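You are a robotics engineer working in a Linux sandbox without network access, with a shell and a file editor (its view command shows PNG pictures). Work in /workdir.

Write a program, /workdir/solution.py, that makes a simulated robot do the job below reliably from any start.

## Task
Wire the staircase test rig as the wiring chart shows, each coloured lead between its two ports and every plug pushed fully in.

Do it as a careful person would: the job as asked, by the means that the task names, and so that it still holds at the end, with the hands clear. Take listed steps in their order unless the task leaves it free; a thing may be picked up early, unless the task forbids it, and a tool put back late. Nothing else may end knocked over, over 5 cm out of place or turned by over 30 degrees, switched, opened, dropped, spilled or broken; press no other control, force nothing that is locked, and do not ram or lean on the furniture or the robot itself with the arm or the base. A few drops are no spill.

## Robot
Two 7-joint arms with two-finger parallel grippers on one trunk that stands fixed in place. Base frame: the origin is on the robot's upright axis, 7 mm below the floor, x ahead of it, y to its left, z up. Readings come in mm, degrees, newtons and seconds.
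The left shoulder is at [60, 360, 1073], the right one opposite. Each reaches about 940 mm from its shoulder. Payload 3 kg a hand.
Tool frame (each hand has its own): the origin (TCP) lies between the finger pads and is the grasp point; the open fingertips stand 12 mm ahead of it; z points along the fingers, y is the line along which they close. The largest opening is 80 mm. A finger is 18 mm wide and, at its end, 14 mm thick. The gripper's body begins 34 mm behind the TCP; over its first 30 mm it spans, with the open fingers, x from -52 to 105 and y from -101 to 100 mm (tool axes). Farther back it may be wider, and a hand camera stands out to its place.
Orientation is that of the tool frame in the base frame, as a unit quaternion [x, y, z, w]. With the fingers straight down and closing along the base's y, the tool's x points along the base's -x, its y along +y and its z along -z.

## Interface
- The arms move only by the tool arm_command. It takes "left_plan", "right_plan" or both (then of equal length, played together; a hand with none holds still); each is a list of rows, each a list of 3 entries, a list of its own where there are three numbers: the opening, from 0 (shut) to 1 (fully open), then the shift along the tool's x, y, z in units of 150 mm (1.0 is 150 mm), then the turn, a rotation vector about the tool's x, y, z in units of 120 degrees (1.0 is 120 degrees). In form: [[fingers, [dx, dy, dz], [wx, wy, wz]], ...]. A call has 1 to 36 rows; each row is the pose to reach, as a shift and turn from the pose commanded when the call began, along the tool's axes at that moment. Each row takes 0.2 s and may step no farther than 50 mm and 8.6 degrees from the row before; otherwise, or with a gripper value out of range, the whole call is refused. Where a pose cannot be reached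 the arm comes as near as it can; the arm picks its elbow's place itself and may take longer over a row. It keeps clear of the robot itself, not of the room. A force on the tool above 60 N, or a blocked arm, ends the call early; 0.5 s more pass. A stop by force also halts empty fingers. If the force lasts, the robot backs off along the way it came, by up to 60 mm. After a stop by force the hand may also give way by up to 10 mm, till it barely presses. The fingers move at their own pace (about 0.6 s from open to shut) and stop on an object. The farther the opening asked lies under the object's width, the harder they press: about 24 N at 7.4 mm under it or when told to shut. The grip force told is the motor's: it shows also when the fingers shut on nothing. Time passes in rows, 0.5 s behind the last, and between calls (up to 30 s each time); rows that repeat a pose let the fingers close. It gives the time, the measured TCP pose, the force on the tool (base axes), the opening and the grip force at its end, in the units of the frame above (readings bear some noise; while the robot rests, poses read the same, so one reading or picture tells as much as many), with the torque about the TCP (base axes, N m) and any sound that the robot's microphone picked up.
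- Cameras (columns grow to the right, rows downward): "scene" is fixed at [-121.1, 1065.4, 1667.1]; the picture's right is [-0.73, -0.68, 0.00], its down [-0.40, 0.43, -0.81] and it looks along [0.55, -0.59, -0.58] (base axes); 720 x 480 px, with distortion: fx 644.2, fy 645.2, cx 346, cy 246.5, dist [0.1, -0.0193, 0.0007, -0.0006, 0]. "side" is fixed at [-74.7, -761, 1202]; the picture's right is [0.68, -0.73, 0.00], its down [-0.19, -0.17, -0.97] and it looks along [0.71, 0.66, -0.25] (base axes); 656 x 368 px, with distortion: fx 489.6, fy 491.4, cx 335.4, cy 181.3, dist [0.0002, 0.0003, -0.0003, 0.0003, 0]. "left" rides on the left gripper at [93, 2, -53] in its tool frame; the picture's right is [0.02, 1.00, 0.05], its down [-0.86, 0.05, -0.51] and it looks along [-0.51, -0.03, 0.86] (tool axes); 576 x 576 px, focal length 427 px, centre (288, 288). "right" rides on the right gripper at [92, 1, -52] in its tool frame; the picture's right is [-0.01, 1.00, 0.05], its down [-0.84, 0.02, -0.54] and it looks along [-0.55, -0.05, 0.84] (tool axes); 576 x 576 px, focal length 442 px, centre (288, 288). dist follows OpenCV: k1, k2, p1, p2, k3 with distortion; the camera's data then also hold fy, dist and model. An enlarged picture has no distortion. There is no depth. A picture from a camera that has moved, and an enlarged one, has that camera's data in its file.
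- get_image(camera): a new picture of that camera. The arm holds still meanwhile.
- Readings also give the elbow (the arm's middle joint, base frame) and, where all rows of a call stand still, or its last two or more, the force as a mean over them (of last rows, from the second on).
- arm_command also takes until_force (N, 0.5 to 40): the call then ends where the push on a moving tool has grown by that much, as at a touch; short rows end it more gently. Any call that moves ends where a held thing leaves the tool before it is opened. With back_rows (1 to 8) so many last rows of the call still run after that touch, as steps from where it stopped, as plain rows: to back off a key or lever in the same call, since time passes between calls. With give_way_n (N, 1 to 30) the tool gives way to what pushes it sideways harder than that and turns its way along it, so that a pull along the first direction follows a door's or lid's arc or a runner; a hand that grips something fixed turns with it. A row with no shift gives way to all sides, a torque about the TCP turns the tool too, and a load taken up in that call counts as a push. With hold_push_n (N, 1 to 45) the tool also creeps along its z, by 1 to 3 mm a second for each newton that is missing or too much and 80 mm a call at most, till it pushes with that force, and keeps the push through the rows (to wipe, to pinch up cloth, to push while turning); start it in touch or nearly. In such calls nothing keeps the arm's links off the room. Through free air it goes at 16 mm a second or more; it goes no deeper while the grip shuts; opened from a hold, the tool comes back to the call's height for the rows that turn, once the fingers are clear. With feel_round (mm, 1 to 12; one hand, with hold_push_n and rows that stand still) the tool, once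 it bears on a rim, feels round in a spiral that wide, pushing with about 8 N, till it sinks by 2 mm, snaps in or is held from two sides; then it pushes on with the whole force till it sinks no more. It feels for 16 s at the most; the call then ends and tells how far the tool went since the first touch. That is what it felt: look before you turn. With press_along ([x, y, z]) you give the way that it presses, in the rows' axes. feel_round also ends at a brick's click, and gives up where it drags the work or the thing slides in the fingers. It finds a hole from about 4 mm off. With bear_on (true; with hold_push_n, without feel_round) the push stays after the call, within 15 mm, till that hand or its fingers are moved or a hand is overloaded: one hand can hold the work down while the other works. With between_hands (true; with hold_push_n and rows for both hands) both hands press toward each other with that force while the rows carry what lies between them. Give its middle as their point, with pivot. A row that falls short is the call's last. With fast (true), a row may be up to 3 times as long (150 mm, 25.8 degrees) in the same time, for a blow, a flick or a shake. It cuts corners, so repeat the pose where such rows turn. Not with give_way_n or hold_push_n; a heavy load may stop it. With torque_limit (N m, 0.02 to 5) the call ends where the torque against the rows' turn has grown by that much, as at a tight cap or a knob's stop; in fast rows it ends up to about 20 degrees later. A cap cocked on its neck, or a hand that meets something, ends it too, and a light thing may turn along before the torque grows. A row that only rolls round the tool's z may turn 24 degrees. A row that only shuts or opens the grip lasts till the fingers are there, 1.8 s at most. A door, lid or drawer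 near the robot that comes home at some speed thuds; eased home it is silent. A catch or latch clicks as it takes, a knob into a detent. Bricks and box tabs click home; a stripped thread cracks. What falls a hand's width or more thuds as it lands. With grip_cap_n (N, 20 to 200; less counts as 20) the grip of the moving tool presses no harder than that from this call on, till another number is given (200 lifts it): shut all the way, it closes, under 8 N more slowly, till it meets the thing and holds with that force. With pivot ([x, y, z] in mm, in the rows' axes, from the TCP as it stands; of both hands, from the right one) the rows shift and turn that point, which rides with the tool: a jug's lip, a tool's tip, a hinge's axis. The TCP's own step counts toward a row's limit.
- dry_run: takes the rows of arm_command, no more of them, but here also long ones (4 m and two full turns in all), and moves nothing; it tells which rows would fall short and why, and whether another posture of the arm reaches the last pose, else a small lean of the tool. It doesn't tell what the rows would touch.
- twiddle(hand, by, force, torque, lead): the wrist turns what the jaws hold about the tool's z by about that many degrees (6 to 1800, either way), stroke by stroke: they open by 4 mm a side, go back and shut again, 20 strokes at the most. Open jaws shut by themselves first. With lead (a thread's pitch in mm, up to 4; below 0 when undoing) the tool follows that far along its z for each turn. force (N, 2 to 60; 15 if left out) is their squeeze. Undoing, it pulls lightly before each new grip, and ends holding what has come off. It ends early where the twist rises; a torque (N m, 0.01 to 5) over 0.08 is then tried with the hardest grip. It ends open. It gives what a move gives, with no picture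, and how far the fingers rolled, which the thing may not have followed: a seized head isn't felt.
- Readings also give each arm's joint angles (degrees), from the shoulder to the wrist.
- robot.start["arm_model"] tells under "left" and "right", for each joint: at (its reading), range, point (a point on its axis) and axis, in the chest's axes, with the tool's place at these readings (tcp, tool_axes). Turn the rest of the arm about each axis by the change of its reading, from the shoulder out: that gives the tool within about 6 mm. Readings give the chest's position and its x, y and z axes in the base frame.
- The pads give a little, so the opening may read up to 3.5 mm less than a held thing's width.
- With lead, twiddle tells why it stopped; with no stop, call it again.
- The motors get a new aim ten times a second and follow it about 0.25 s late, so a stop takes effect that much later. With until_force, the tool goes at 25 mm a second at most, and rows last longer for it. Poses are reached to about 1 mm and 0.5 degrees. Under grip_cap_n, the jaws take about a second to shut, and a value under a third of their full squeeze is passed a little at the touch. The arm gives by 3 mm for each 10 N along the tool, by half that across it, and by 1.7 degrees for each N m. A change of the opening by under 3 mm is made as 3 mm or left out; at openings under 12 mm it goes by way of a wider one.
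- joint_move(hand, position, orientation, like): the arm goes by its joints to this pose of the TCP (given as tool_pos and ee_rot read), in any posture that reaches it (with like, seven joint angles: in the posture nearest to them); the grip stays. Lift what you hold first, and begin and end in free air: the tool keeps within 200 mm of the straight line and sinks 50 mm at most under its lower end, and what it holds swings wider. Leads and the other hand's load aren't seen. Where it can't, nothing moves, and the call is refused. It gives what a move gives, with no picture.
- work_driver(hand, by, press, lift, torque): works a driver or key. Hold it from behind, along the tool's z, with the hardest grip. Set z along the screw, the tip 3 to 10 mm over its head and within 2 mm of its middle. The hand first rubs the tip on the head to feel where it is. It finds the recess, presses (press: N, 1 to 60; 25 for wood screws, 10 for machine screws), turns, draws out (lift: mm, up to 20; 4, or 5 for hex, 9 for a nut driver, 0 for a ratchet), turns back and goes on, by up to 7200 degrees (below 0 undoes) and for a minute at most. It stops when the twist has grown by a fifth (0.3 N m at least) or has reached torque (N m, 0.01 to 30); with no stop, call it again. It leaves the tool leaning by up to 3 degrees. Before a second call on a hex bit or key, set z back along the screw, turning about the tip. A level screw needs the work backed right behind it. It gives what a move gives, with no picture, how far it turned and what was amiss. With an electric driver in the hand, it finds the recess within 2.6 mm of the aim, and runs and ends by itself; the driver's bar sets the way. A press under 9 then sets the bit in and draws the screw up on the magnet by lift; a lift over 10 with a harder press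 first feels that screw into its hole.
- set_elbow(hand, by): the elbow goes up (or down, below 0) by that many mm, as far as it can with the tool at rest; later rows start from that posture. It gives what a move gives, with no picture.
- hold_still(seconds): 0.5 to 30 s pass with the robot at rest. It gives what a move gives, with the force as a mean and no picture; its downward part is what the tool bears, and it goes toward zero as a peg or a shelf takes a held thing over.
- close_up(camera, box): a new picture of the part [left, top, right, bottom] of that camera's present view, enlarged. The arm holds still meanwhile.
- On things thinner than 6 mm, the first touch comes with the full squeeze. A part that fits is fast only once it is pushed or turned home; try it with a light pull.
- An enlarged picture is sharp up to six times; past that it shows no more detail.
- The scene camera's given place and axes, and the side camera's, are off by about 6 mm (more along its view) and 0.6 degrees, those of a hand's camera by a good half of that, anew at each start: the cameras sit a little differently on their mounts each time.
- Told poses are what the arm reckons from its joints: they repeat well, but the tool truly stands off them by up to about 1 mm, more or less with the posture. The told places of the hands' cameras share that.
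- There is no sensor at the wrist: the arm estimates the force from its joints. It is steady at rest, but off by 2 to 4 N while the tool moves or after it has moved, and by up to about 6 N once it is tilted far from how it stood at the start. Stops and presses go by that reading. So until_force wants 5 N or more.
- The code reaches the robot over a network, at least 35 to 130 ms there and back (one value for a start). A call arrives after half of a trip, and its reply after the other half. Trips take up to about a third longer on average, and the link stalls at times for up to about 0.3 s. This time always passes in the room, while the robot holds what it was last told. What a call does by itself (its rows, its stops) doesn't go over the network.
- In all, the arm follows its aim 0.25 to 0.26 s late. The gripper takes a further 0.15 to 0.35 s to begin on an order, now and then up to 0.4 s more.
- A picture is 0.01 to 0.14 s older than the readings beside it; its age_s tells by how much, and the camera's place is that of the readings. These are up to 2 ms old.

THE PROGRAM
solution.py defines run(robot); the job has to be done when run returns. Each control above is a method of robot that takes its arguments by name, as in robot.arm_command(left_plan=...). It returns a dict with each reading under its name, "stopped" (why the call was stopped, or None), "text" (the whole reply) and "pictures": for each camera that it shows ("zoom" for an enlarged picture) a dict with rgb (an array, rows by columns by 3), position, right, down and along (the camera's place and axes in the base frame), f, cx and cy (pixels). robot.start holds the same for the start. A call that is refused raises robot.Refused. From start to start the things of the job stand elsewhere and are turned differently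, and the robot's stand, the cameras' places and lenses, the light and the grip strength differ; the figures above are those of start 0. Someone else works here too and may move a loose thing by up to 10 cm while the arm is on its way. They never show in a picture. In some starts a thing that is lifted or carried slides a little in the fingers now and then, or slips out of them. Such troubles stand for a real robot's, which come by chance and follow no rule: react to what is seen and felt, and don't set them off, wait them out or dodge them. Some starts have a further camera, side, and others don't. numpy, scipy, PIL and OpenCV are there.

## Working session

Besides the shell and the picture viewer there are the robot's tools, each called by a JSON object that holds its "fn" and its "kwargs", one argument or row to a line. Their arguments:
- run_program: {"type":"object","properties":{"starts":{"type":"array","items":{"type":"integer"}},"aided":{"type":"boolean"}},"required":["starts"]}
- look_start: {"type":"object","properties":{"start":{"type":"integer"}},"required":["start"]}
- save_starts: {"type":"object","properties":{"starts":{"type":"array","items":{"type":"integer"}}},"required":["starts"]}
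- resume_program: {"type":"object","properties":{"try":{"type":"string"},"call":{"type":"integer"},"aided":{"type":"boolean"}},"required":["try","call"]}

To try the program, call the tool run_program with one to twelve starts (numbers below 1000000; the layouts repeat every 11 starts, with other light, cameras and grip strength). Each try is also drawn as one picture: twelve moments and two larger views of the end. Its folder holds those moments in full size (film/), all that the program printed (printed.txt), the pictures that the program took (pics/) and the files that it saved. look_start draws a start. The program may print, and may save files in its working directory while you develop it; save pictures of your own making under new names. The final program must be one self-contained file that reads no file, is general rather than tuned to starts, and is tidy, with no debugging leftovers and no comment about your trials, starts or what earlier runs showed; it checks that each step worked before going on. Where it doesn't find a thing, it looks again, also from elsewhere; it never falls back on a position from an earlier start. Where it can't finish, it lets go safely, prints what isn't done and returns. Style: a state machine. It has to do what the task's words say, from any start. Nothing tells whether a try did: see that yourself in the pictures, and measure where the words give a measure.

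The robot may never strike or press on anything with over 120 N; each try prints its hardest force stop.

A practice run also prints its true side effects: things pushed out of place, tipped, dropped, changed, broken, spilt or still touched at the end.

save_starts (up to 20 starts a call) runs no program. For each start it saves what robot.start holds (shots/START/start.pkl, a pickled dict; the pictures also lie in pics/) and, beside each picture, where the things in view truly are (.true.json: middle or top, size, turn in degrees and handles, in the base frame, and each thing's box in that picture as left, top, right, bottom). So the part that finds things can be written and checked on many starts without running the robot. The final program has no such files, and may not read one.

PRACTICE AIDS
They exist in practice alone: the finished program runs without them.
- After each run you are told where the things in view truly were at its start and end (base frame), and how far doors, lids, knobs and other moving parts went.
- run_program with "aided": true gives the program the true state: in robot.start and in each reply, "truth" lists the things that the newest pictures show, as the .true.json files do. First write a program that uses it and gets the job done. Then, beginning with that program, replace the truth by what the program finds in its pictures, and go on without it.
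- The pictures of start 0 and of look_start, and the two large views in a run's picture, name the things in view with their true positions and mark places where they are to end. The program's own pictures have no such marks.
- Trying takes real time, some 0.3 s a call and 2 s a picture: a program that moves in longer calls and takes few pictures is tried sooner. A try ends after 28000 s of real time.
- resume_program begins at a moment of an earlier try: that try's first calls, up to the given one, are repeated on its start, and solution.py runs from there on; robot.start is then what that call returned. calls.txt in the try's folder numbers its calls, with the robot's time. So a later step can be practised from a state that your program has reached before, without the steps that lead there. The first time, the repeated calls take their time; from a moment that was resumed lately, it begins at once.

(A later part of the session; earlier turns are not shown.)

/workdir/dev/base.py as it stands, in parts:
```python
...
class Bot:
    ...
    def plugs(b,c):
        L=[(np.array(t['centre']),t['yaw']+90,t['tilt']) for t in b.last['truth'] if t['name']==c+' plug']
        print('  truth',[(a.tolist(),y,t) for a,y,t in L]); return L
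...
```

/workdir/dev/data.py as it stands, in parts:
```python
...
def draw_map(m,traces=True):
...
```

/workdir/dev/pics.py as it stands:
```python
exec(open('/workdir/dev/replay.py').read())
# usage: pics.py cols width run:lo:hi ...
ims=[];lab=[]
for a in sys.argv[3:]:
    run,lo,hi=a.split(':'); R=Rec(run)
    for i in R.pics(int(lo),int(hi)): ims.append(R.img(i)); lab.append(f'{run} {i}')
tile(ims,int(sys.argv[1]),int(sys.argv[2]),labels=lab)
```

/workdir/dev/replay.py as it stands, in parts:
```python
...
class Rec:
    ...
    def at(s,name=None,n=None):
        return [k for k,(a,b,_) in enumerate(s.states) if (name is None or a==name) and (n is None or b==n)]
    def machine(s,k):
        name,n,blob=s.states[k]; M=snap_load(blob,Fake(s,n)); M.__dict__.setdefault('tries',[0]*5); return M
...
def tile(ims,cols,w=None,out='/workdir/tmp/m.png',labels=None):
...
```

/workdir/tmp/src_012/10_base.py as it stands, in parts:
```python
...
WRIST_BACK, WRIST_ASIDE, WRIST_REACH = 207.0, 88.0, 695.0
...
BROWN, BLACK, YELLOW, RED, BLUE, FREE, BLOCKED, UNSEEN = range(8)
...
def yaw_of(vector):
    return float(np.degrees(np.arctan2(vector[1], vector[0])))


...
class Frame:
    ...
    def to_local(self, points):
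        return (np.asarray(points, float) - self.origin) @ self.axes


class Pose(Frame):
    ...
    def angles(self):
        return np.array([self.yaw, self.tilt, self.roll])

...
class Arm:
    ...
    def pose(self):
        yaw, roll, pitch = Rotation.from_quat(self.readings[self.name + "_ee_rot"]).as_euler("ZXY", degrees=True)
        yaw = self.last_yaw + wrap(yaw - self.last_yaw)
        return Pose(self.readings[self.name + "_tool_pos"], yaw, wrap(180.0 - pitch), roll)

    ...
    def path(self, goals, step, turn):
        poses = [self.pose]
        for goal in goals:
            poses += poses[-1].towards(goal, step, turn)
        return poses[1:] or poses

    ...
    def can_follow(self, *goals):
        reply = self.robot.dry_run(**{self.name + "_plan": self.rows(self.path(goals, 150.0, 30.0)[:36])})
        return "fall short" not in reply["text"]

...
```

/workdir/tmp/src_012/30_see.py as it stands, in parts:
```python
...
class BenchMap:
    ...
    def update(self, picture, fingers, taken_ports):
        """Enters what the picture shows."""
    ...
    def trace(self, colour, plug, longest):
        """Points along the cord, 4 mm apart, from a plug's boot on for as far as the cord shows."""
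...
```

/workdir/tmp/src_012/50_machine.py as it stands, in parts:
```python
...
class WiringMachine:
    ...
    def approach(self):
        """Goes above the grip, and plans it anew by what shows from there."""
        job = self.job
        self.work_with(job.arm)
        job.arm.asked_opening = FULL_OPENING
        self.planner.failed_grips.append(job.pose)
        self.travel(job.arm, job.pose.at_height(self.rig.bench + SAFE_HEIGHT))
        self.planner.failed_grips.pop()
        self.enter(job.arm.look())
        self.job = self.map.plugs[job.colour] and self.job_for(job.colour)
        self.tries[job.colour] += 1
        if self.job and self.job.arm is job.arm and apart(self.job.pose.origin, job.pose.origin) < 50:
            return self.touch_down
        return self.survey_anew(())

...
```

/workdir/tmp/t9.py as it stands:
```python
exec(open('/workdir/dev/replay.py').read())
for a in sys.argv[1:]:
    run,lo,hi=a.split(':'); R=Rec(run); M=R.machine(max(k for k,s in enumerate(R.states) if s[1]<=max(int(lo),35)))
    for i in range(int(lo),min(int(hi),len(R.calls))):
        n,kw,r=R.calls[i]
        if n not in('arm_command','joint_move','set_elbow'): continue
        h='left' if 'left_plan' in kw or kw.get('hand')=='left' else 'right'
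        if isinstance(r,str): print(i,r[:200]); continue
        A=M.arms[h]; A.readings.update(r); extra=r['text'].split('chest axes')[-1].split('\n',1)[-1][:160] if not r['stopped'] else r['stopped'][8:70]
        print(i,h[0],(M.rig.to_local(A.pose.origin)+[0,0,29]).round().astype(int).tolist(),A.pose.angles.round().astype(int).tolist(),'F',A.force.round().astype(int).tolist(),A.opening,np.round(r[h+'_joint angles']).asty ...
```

View /workdir/tmp/m.png

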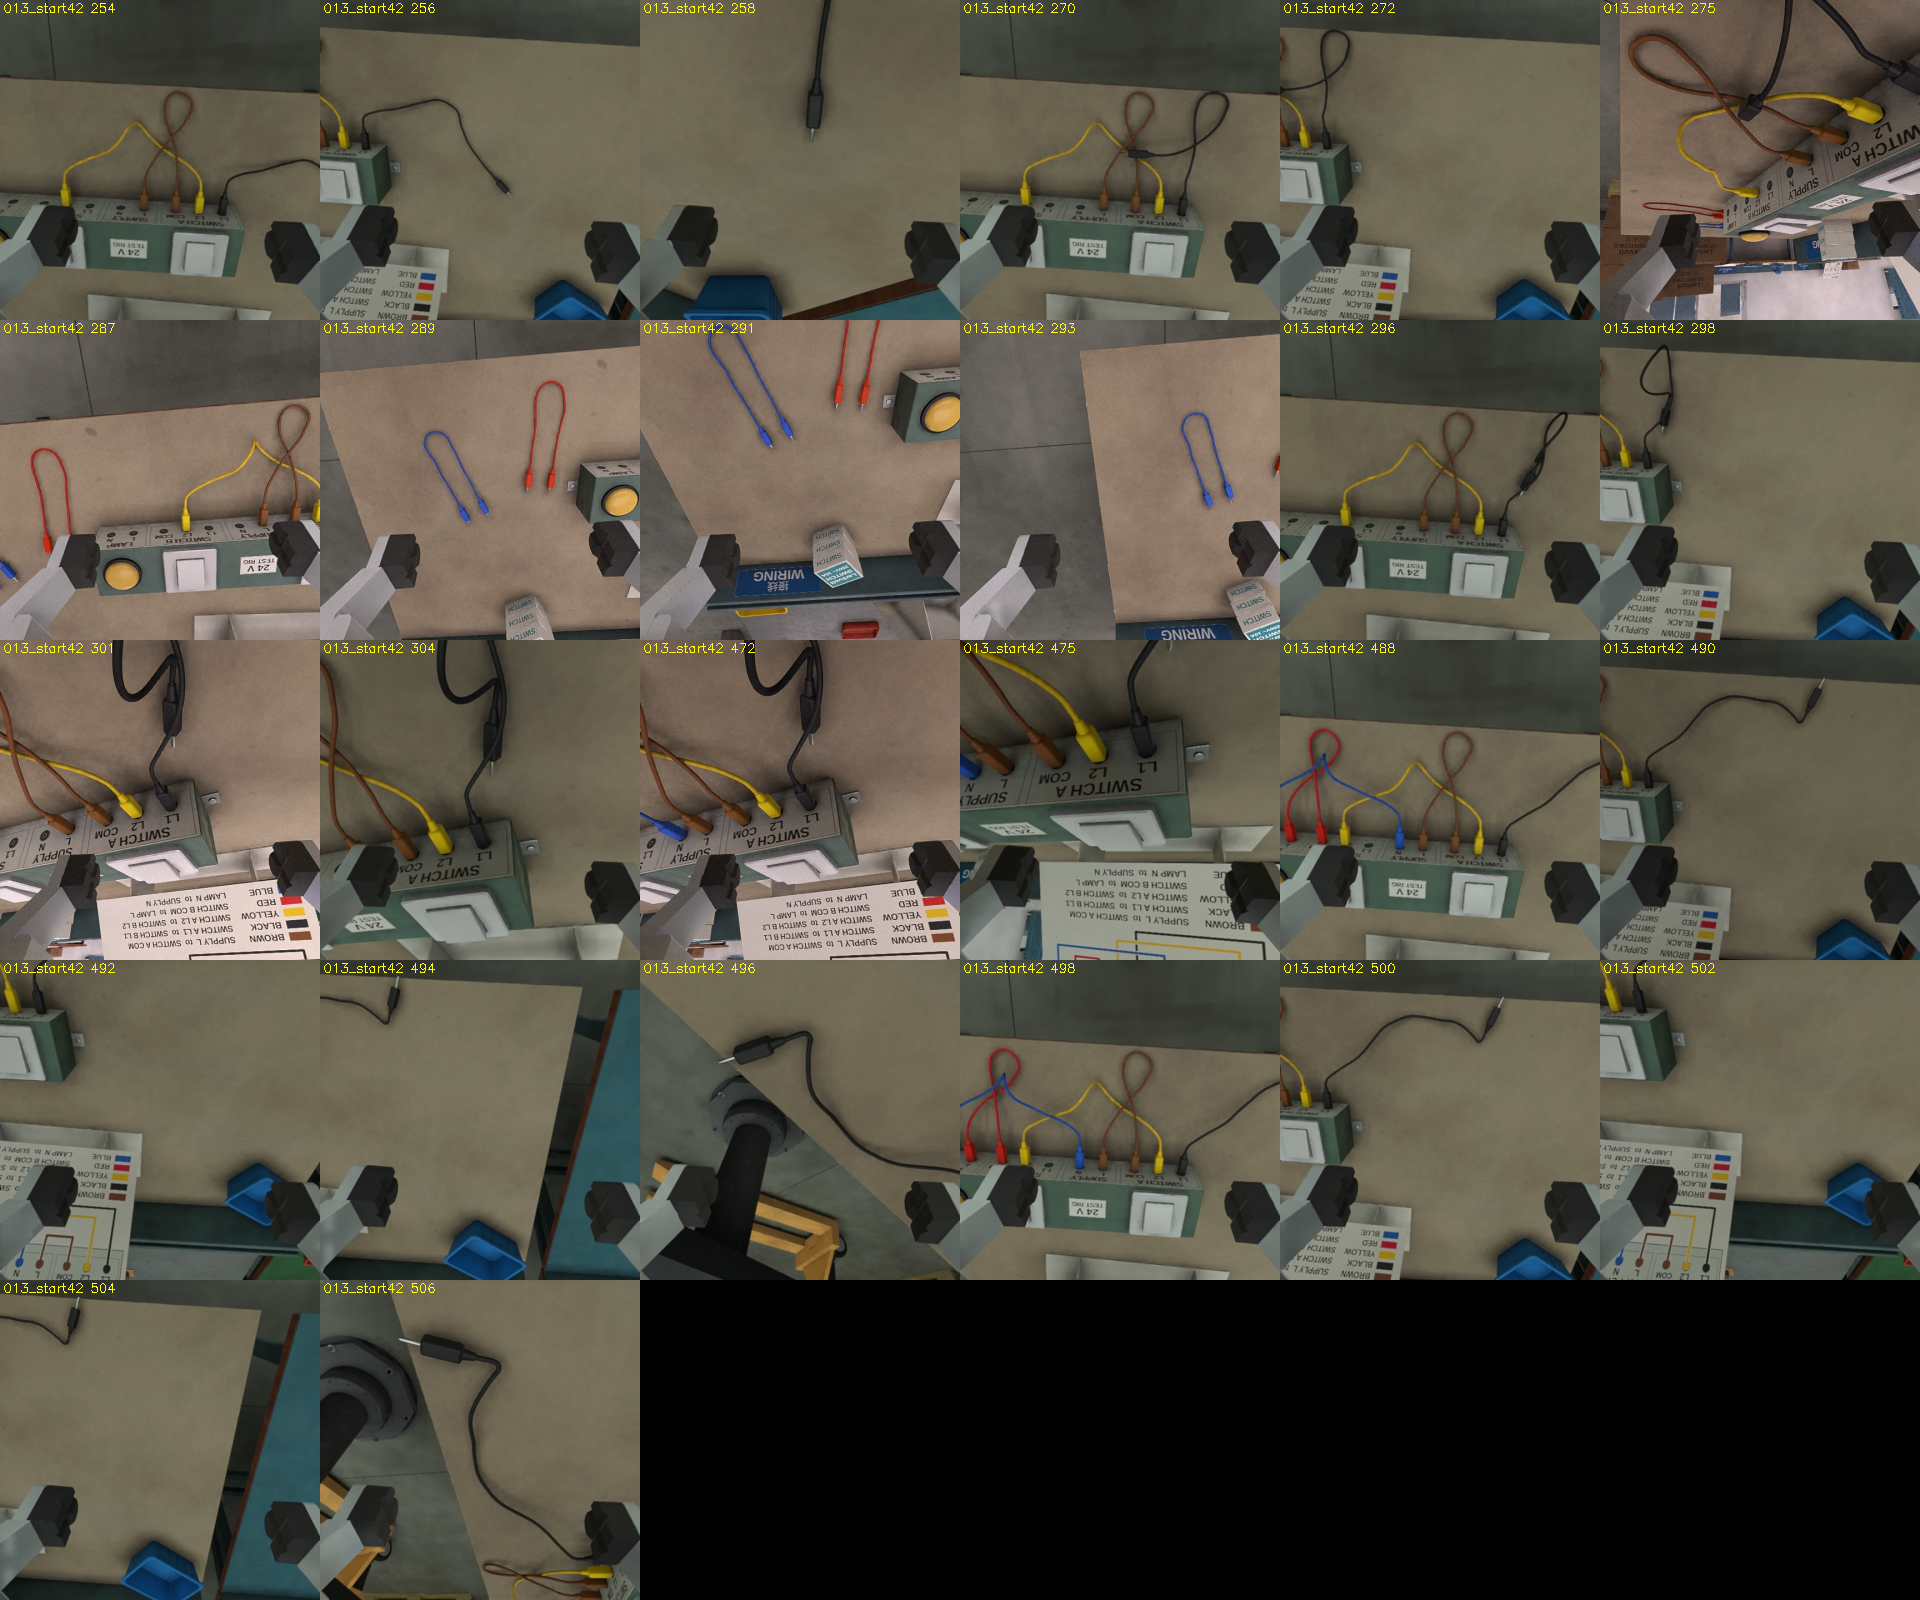

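```bash
cd /workdir && python3 tmp/t9.py 013_start42:259:270 013_start42:477:487 013_start42:507:526 | cut -c1-150; ls runs/013_start42/film
```

```text
260 l [68, 443, 88] [45, 0, 0] F [1, 0, -1] 25.9 [16, 60, -23, 66, 23, 58, 36] 
261 l [68, 443, 17] [45, 0, 0] F [0, 1, 0] 25.9 [14, 67, -21, 62, 24, 54, 36] 
262 l [68, 443, 12] [45, 0, 0] F [-1, 1, -2] 25.9 [14, 68, -20, 62, 24, 54, 37] in row 6 (left hand): the force on the tool changed by as much
263 l [68, 443, 12] [45, 0, 0] F [-1, 1, -2] 25.9 [14, 68, -20, 62, 24, 54, 37] 
264 l [68, 443, 12] [45, 0, 0] F [-1, 0, -2] 11.5 [14, 68, -20, 62, 24, 54, 37] 
265 l [-135, 302, 27] [75, 0, 0] F [0, 1, -1] 11.5 [42, 40, -24, 116, 32, 30, 69] 
266 l [-134, 302, 12] [75, 0, 0] F [0, 0, 0] 11.5 [41, 42, -23, 116, 33, 29, 69] in row 4 (left hand): the force on the tool changed by as much
267 l [-134, 302, 12] [75, 0, 0] F [0, 0, 0] 20.5 [41, 42, -23, 116, 33, 29, 69] 
268 l [-135, 302, 130] [75, 0, 0] F [0, 1, -2] 20.5 [47, 27, -32, 120, 23, 39, 76] 
269 l [-156, 95, 289] [1, -17, 0] F [0, 1, -2] 80.0 [42, 31, -14, 80, 16, 85, 26] heard: thud
477 l [-62, 209, 88] [-44, 25, 0] F [1, -2, -1] 26.9 [11, 38, 12, 112, 22, 8, -46] 
478 l [-63, 210, 20] [-44, 25, 0] F [2, 0, -2] 26.9 [10, 48, 14, 108, 21, 3, -48] 
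479 l [-62, 209, 15] [-44, 25, 0] F [2, -2, -1] 26.9 [10, 49, 14, 107, 21, 3, -48] in row 7 (left hand): the force on the tool changed by as much
480 l [-62, 209, 15] [-44, 25, 0] F [2, -2, -2] 26.9 [10, 49, 14, 107, 21, 3, -48] 
481 l [-64, 208, 15] [-44, 25, 0] F [-1, -2, -2] 2.9 [10, 49, 14, 107, 21, 2, -48] 
482 l [-67, 210, 28] [-52, 25, 1] F [6, -4, -5] 2.9 [6, 47, 17, 109, 17, 6, -53] in row 5 (left hand): the force on the tool changed by as much
483 l [-66, 211, 16] [-52, 25, 1] F [1, -2, 0] 2.7 [6, 49, 17, 108, 17, 4, -54] 
484 l [-68, 211, 15] [-52, 25, 1] F [2, 0, -3] 14.7 [5, 49, 18, 108, 17, 4, -54] 
485 l [-68, 211, 129] [-52, 25, 1] F [1, -2, -5] 14.7 [5, 33, 17, 114, 17, 14, -50] 
486 l [-301, 573, 317] [0, 0, 0] F [1, -2, -1] 14.7 [-9, -24, -6, 146, -3, 58, -14] heard: thud
508 l [-133, 439, 87] [-101, 0, 0] F [1, 0, 1] 25.9 [-9, 26, 11, 124, -10, 30, -92] 
509 l [-132, 439, 18] [-101, 0, 0] F [1, -1, -1] 25.9 [-8, 36, 8, 122, -12, 23, -90] 
510 l [-132, 439, 12] [-101, 0, 0] F [-1, 1, 0] 25.9 [-7, 37, 8, 122, -13, 22, -90] in row 6 (left hand): the force on the tool changed by as much
511 l [-132, 439, 12] [-101, 0, 0] F [-1, 1, 0] 25.9 [-7, 37, 8, 122, -13, 22, -90] 
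512 l [-132, 439, 12] [-101, 0, 0] F [-1, 1, 0] 2.2 [-7, 37, 8, 122, -13, 22, -90] 
513 l [-132, 101, 28] [3, 0, 0] F [0, 2, -2] 2.2 [40, 48, -8, 96, 11, 38, 28] 
514 l [-131, 21, 27] [27, 0, 0] F [2, 0, -1] 2.2 [49, 56, -14, 82, 16, 45, 56] 
515 l [-131, 21, 12] [27, 0, 0] F [-1, -1, 2] 2.2 [48, 57, -14, 81, 16, 44, 56] 
516 l [-131, 21, 12] [27, 0, 0] F [0, -2, 3] 15.0 [49, 57, -14, 81, 16, 44, 57] 
517 l [-124, 25, 116] [28, 1, 0] F [28, -8, -29] 13.0 [50, 46, -16, 84, 13, 51, 58] 
518 l [-120, 29, 119] [27, 1, 1] F [24, -15, -21] 15.0 [49, 46, -16, 83, 12, 52, 58] in row 3 (left hand): the force on the tool passed its limit a
519 l [-114, 17, 125] [26, 2, -4] F [21, -17, -19] 49.9 [49, 46, -15, 85, 14, 47, 56] in row 2 (left hand): the force on the tool passed its limit a
520 l [-113, 15, 123] [25, 3, -7] F [18, -21, -19] 65.1 [48, 45, -14, 87, 15, 43, 54] in row 3 (left hand): the force on the tool passed its limit a
521 l [-111, 12, 127] [25, 3, -7] F [24, -26, -26] 76.2 [48, 45, -13, 86, 15, 43, 54] stops so far: 3, the hardest at 94 N
522 l [-111, 13, 129] [23, 4, -11] F [25, -25, -22] 76.6 [47, 43, -12, 91, 16, 36, 51] in row 3 (left hand): the force on the tool passed its limit a
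523 l [-112, 15, 128] [22, 5, -14] F [21, -26, -24] 77.0 [46, 42, -10, 94, 18, 31, 48] in row 3 (left hand): the force on the tool passed its limit a
524 l [-113, 18, 130] [21, 7, -17] F [22, -27, -22] 77.0 [45, 40, -9, 98, 19, 25, 45] in row 3 (left hand): the force on the tool passed its limit a
525 l [-118, 31, 140] [19, 8, -18] F [1, 1, 0] 76.6 [43, 37, -7, 101, 20, 23, 42] in row 3 (left hand): the force on the tool passed its limit a
00_0s.png
01_37s.png
02_75s.png
03_127s.png
04_182s.png
05_265s.png
06_369s.png
07_513s.png
08_711s.png
09_836s.png
10_984s.png
11_1121s.png
```

View /workdir/runs/013_start42/film.png

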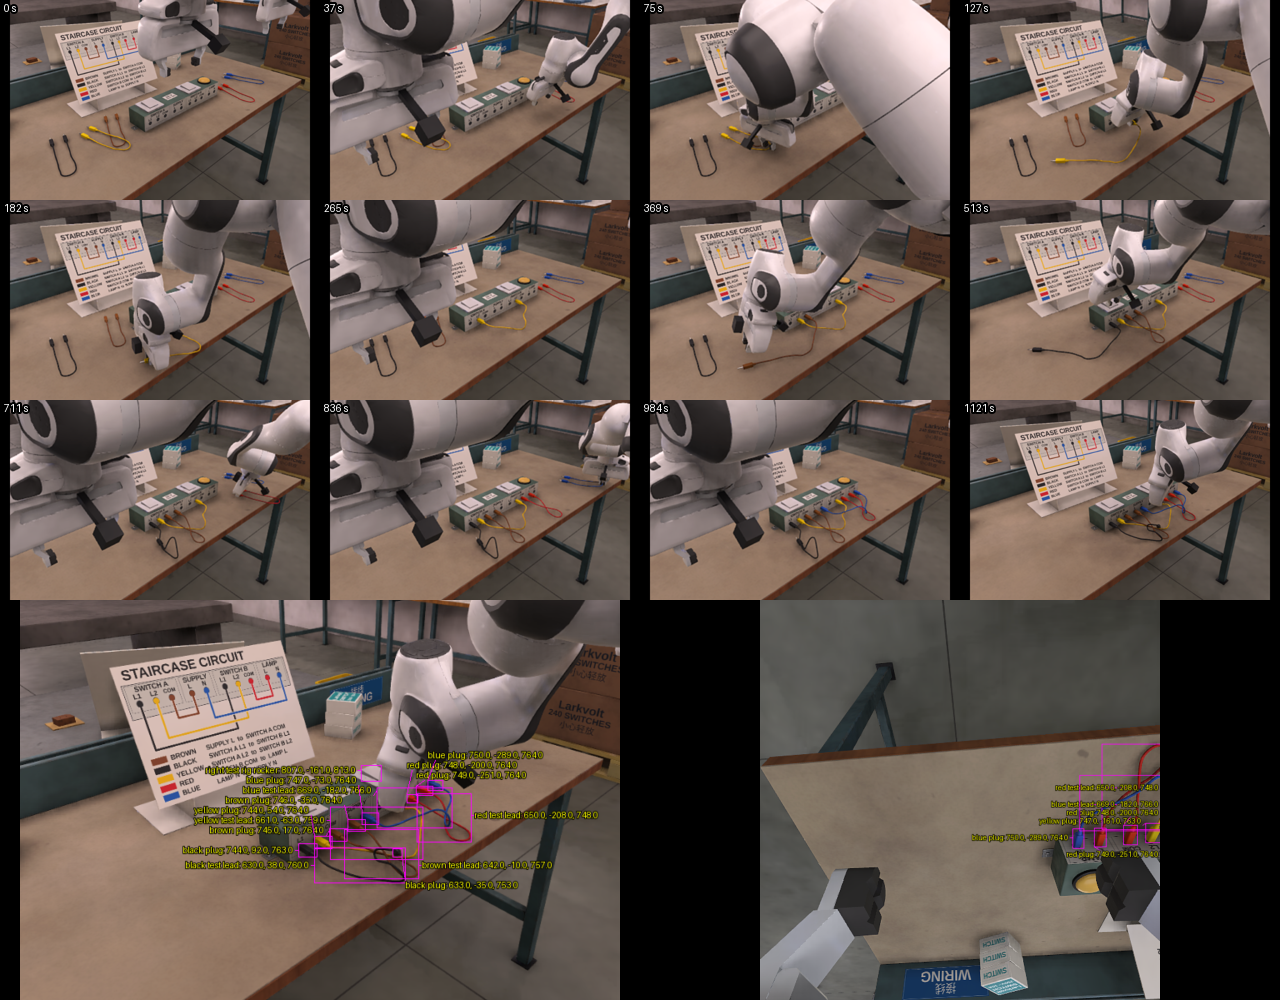

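```bash
cd /workdir && cat > tmp/t11.py <<'E'
exec(open('/workdir/dev/replay.py').read())
import glob,os
for d in sorted(glob.glob('runs/01[23]_*')):
    R=Rec(os.path.basename(d)); ops=[];th=[]
    for k in R.at('grip'):
        n=R.states[k][1]+1; name,kw,r=R.calls[n]; h='left' if 'left_plan' in kw else 'right'; ops.append(r[h+'_opening']); gf=r[h+'_gripper_force']
    for i,(name,kw,r) in enumerate(R.calls):
        if not isinstance(r,str) and r.get('heard') and r['heard']!='snap': th.append((i,r['heard']))
    print(d[5:],'F',gf,'cord',[o for o in ops if o<6],'plug',min(o for o in ops if o>6),max(ops),th)
R=Rec('013_start42'); M=R.machine(len(R.states)-1); A=M.arms['left']
for i in (482,485,517,518,521,524):
    r=R.calls[i][2]; A.readings.update(r); F=A.force; Tq=np.array(r['left_wrist_torque'])*1000
    p=np.cross(F,Tq)/(F@F); print(i,'F tool',(F@A.pose.axes).round(),'line point tool',(p@A.pose.axes).round())
E
python3 tmp/t11.py; python3 dev/pics.py 6 320 013_start38:378:382 013_start38:393:396 013_start38:408:411 013_start38:423:426 013_start38:434:468
```

```text
012_start25 F 44.3 cord [1.8, 2.6, 2.2, 2.2] plug 11.4 11.7 []
012_start26 F 28.1 cord [2.5, 2.9, 2.9, 2.9, 3.6, 4.0] plug 11.9 11.9 []
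012_start27 F 25.0 cord [2.7, 2.9, 2.9, 3.1, 3.0] plug 12.0 12.0 []
012_start28 F 20.7 cord [3.1, 3.1, 3.1] plug 11.4 11.7 []
012_start29 F 57.4 cord [2.0, 1.0, 1.5] plug 11.8 12.0 []
012_start30 F 26.2 cord [2.6, 2.6, 3.1] plug 11.3 11.5 []
012_start31 F 58.6 cord [2.3, 1.9, 1.9, 1.9, 1.9] plug 11.0 11.4 []
012_start32 F 21.0 cord [3.0, 3.0] plug 11.9 12.2 []
013_start33 F 25.7 cord [2.6, 2.6, 3.1] plug 11.9 12.1 []
013_start34 F 47.5 cord [2.9, 2.3, 1.6, 1.8] plug 11.4 11.7 []
013_start35 F 38.8 cord [2.8, 2.2, 2.5] plug 11.8 12.0 []
013_start36 F 40.0 cord [2.1, 2.1, 2.3, 2.3, 2.3] plug 11.3 11.5 []
013_start37 F 29.7 cord [2.3, 2.9, 2.5, 2.9, 2.9, 2.7, 2.7, 3.2] plug 11.6 12.3 []
013_start38 F 59.2 cord [2.3, 1.9, 1.1, 1.1, 1.5, 0.8, 1.1, 1.1] plug 11.8 11.8 []
013_start39 F 35.5 cord [3.1, 2.7, 2.7] plug 11.2 11.3 []
013_start40 F 37.0 cord [2.6, 2.3] plug 11.9 12.2 []
013_start41 F 62.1 cord [1.4, 2.0, 1.4] plug 10.9 11.2 []
013_start42 F 41.8 cord [2.6, 2.4, 2.6, 2.2, 2.4, 2.6, 2.9, 2.2] plug 11.4 11.5 [(269, 'thud'), (486, 'thud')]
013_start43 F 51.1 cord [2.2, 1.6] plug 11.5 11.5 []
013_start48 F 32.9 cord [2.0, 2.8, 2.5] plug 11.5 11.8 []
482 F tool [-4.  2.  7.] line point tool [9. 5. 4.]
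485 F tool [ 0. -0.  6.] line point tool [40. 18. -2.]
517 F tool [-21. -20.  29.] line point tool [9. 3. 9.]
518 F tool [-15. -25.  21.] line point tool [15. -3.  7.]
521 F tool [-10. -30.  30.] line point tool [ 2. 29. 30.]
524 F tool [ -7. -25.  32.] line point tool [ 8. 28. 24.]
```

View /workdir/tmp/m.png

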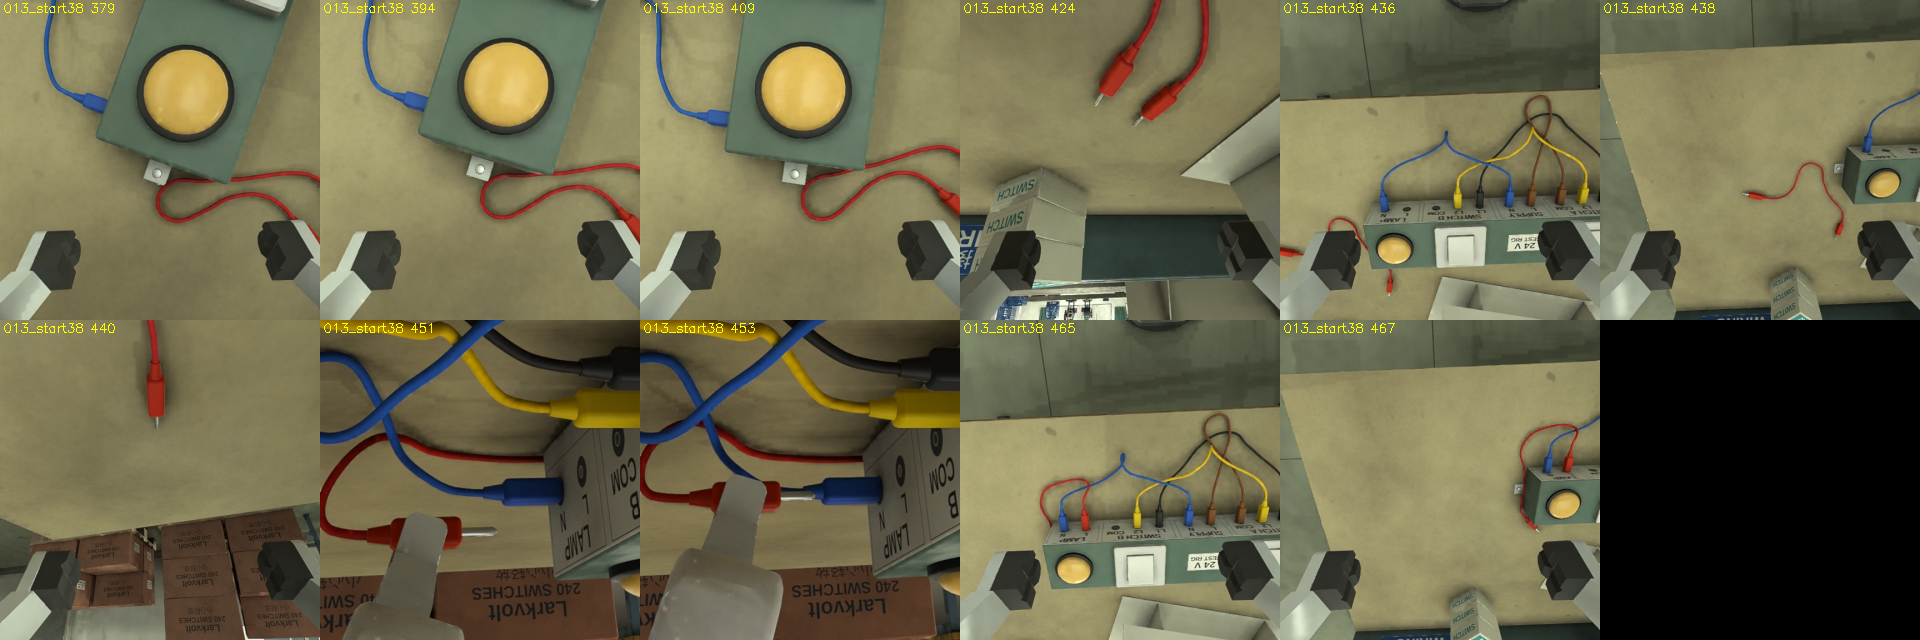

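```bash
cd /workdir && cat > tmp/t12.py <<'E'
exec(open('/workdir/dev/replay.py').read())
import glob,os
ok=[]
for d in sorted(glob.glob('runs/01[123]_*')):
    R=Rec(os.path.basename(d))
    for k in R.at('touch_down') or R.at('grip'):
        n=R.states[k][1]; name,kw,r=R.calls[n]
        if name!='dry_run': continue
        if 'fall short' in r['text']:
            M=R.machine(k); j=M.job; A=j.arm; p=j.pose; x,y,z=p.to_local(A.shoulder)
            print(d[5:],n,A.name,p.angles.round(),'reach',round(np.hypot(np.hypot(x,y)-WRIST_ASIDE,z+WRIST_BACK)),'twist',round(A.side*(p.yaw-yaw_of(p.origin-A.shoulder))),np.round(A.readings[A.name+'_joint angles']),r['text'][:230].replace('\n',' '))
R=Rec('012_start30'); print([R.calls[i][2].get('left_opening') for i in range(139,146)])
R=Rec('013_start38'); k=R.at('choose')[-1]; M=R.machine(k); print([(M.rig.to_local(p.origin).round(),p.bearing,len(M.map.trace(RED,p,250))) for p in M.map.plugs[RED]])
im=draw_map(M.map); tile([im[:450,350:900]],1,800)
E
python3 tmp/t12.py
```

```text
011_start11 221 left [77. 18.  0.] reach 436 twist 67 [ 124.  -21. -132.  132.  -56.   40.  112.] left hand would fall short: row 2 (row 2: joint 3, 7 at its end (1 is at the shoulder); short by 14.0 mm and 1.0 degrees; another posture of the arm reaches the last pose)
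011_start13 294 right [-71.   0.   0.] reach 596 twist 56 [  12.   44.  -33.   93.   28.   53. -149.] right hand would fall short: row 7, 8 (row 7: joint 7 at its end (1 is at the shoulder); short by 1.0 mm and 59.0 degrees; another posture of the arm reaches the last pose)
012_start25 178 left [91.  0.  0.] reach 591 twist 100 [-19.  40.  32.  98. -27.  49. -72.] left hand would fall short: row 7, 8 (row 7: joint 7 at its end (1 is at the shoulder); short by 0.0 mm and 15.0 degrees; another posture of the arm reaches the last pose)
012_start25 202 left [-102.    0.    0.] reach 451 twist -97 [-26.  17.  30. 133. -16.  33.  95.] left hand would fall short: row 7, 8 (row 7: joint 7 at its end (1 is at the shoulder); short by 2.0 mm and 96.0 degrees; another posture of the arm reaches the last pose)
012_start27 213 left [79.  0.  0.] reach 615 twist 95 [  2.  41.  16.  91. -14.  49. -79.] left hand would fall short: row 7, 8 (row 7: joint 7 at its end (1 is at the shoulder); short by 1.0 mm and 22.0 degrees; another posture of the arm reaches the last pose)
012_start30 348 right [-58.   0.   0.] reach 595 twist 47 [  -6.   36.   -6.   98.    5.   46. -141.] right hand would fall short: row 7, 8 (row 7: joint 7 at its end (1 is at the shoulder); short by 1.0 mm and 68.0 degrees; another posture of the arm reaches the last pose)
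013_start34 216 left [60.  0.  0.] reach 566 twist 66 [  27.   33.  -23.  106.   17.   45. -131.] left hand would fall short: row 7, 8 (row 7: joint 7 at its end (1 is at the shoulder); short by 1.0 mm and 46.0 degrees; another posture of the arm reaches the last pose)
013_start37 274 right [90.  0.  0.] reach 457 twist -102 [  1.  16. -13. 132.   7.  32.  73.] right hand would fall short: row 7, 8 (row 7: joint 7 at its end (1 is at the shoulder); short by 2.0 mm and 92.0 degrees; another posture of the arm reaches the last pose)
013_start37 367 right [136.   0.   0.] reach 467 twist -153 [ 30.  24. -45. 130.  29.  36.  28.] right hand would fall short: row 7, 8 (row 7: joint 7 at its end (1 is at the shoulder); short by 2.0 mm and 41.0 degrees; another posture of the arm reaches the last pose)
[None, 0.0, 0.0, 0.0, 0.0, 0.0, 79.4]
[(array([ 150., -185.,  -23.]), 32.99999999999999, 63)]
```

View /workdir/tmp/m.png

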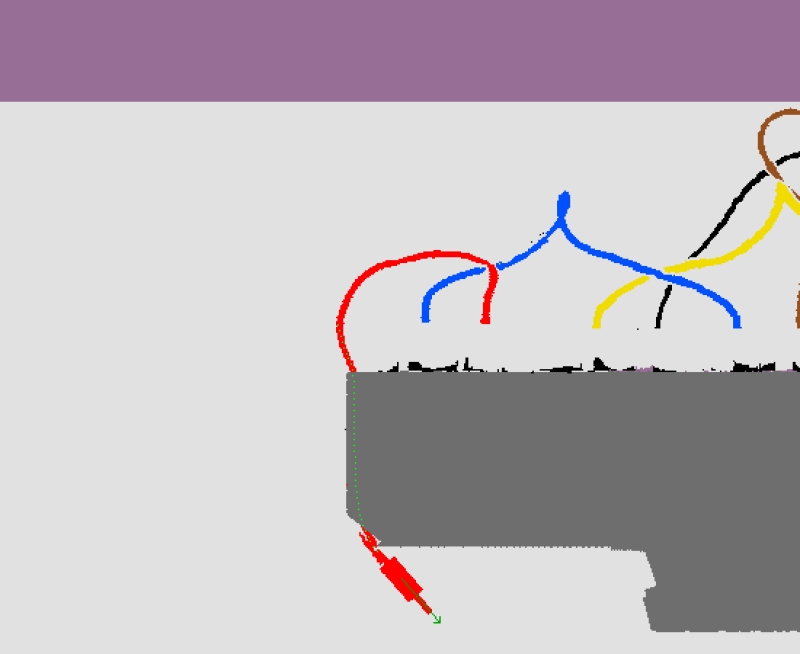

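```bash
cd /workdir && python3 dev/pics.py 7 274 013_start37:271:274 013_start37:293:299 013_start37:323:328 013_start37:339:344 013_start37:387:392 013_start37:403:408 013_start37:419:424 013_start37:435:440 012_start26:291:296 012_start26:322:327 012_start26:338:343 012_start26:354:359 012_start26:370:375 012_start26:398:405; python3 dev/log.py 013_start48 | sed 's/.*P3t/P3t/'
```

```text
P3t18; 274G blue cR [-108 -330] [85 0] o18 -> [-225 -360] 91; 291G blue pR [-61 -307] [1] P9t17; 320G blue pR [-53 -355] [-31] P4t18; 350G red cR [15 -367] [104 0] o18 -> [-165 -480] 111; 366G red pR [-31 -379] [17] P8t18; 396G red pR [-23 -403] [-59] P7t18 inspect@421 g5 0.4 g6 0.0 g7 0.4 g8 -0.2 g9 -0.4 g0 -0.2 g1 -0.2 g2 -1.0 g3 -0.8 g4 -0.6 finish@427 All leads are in. real 1036
```

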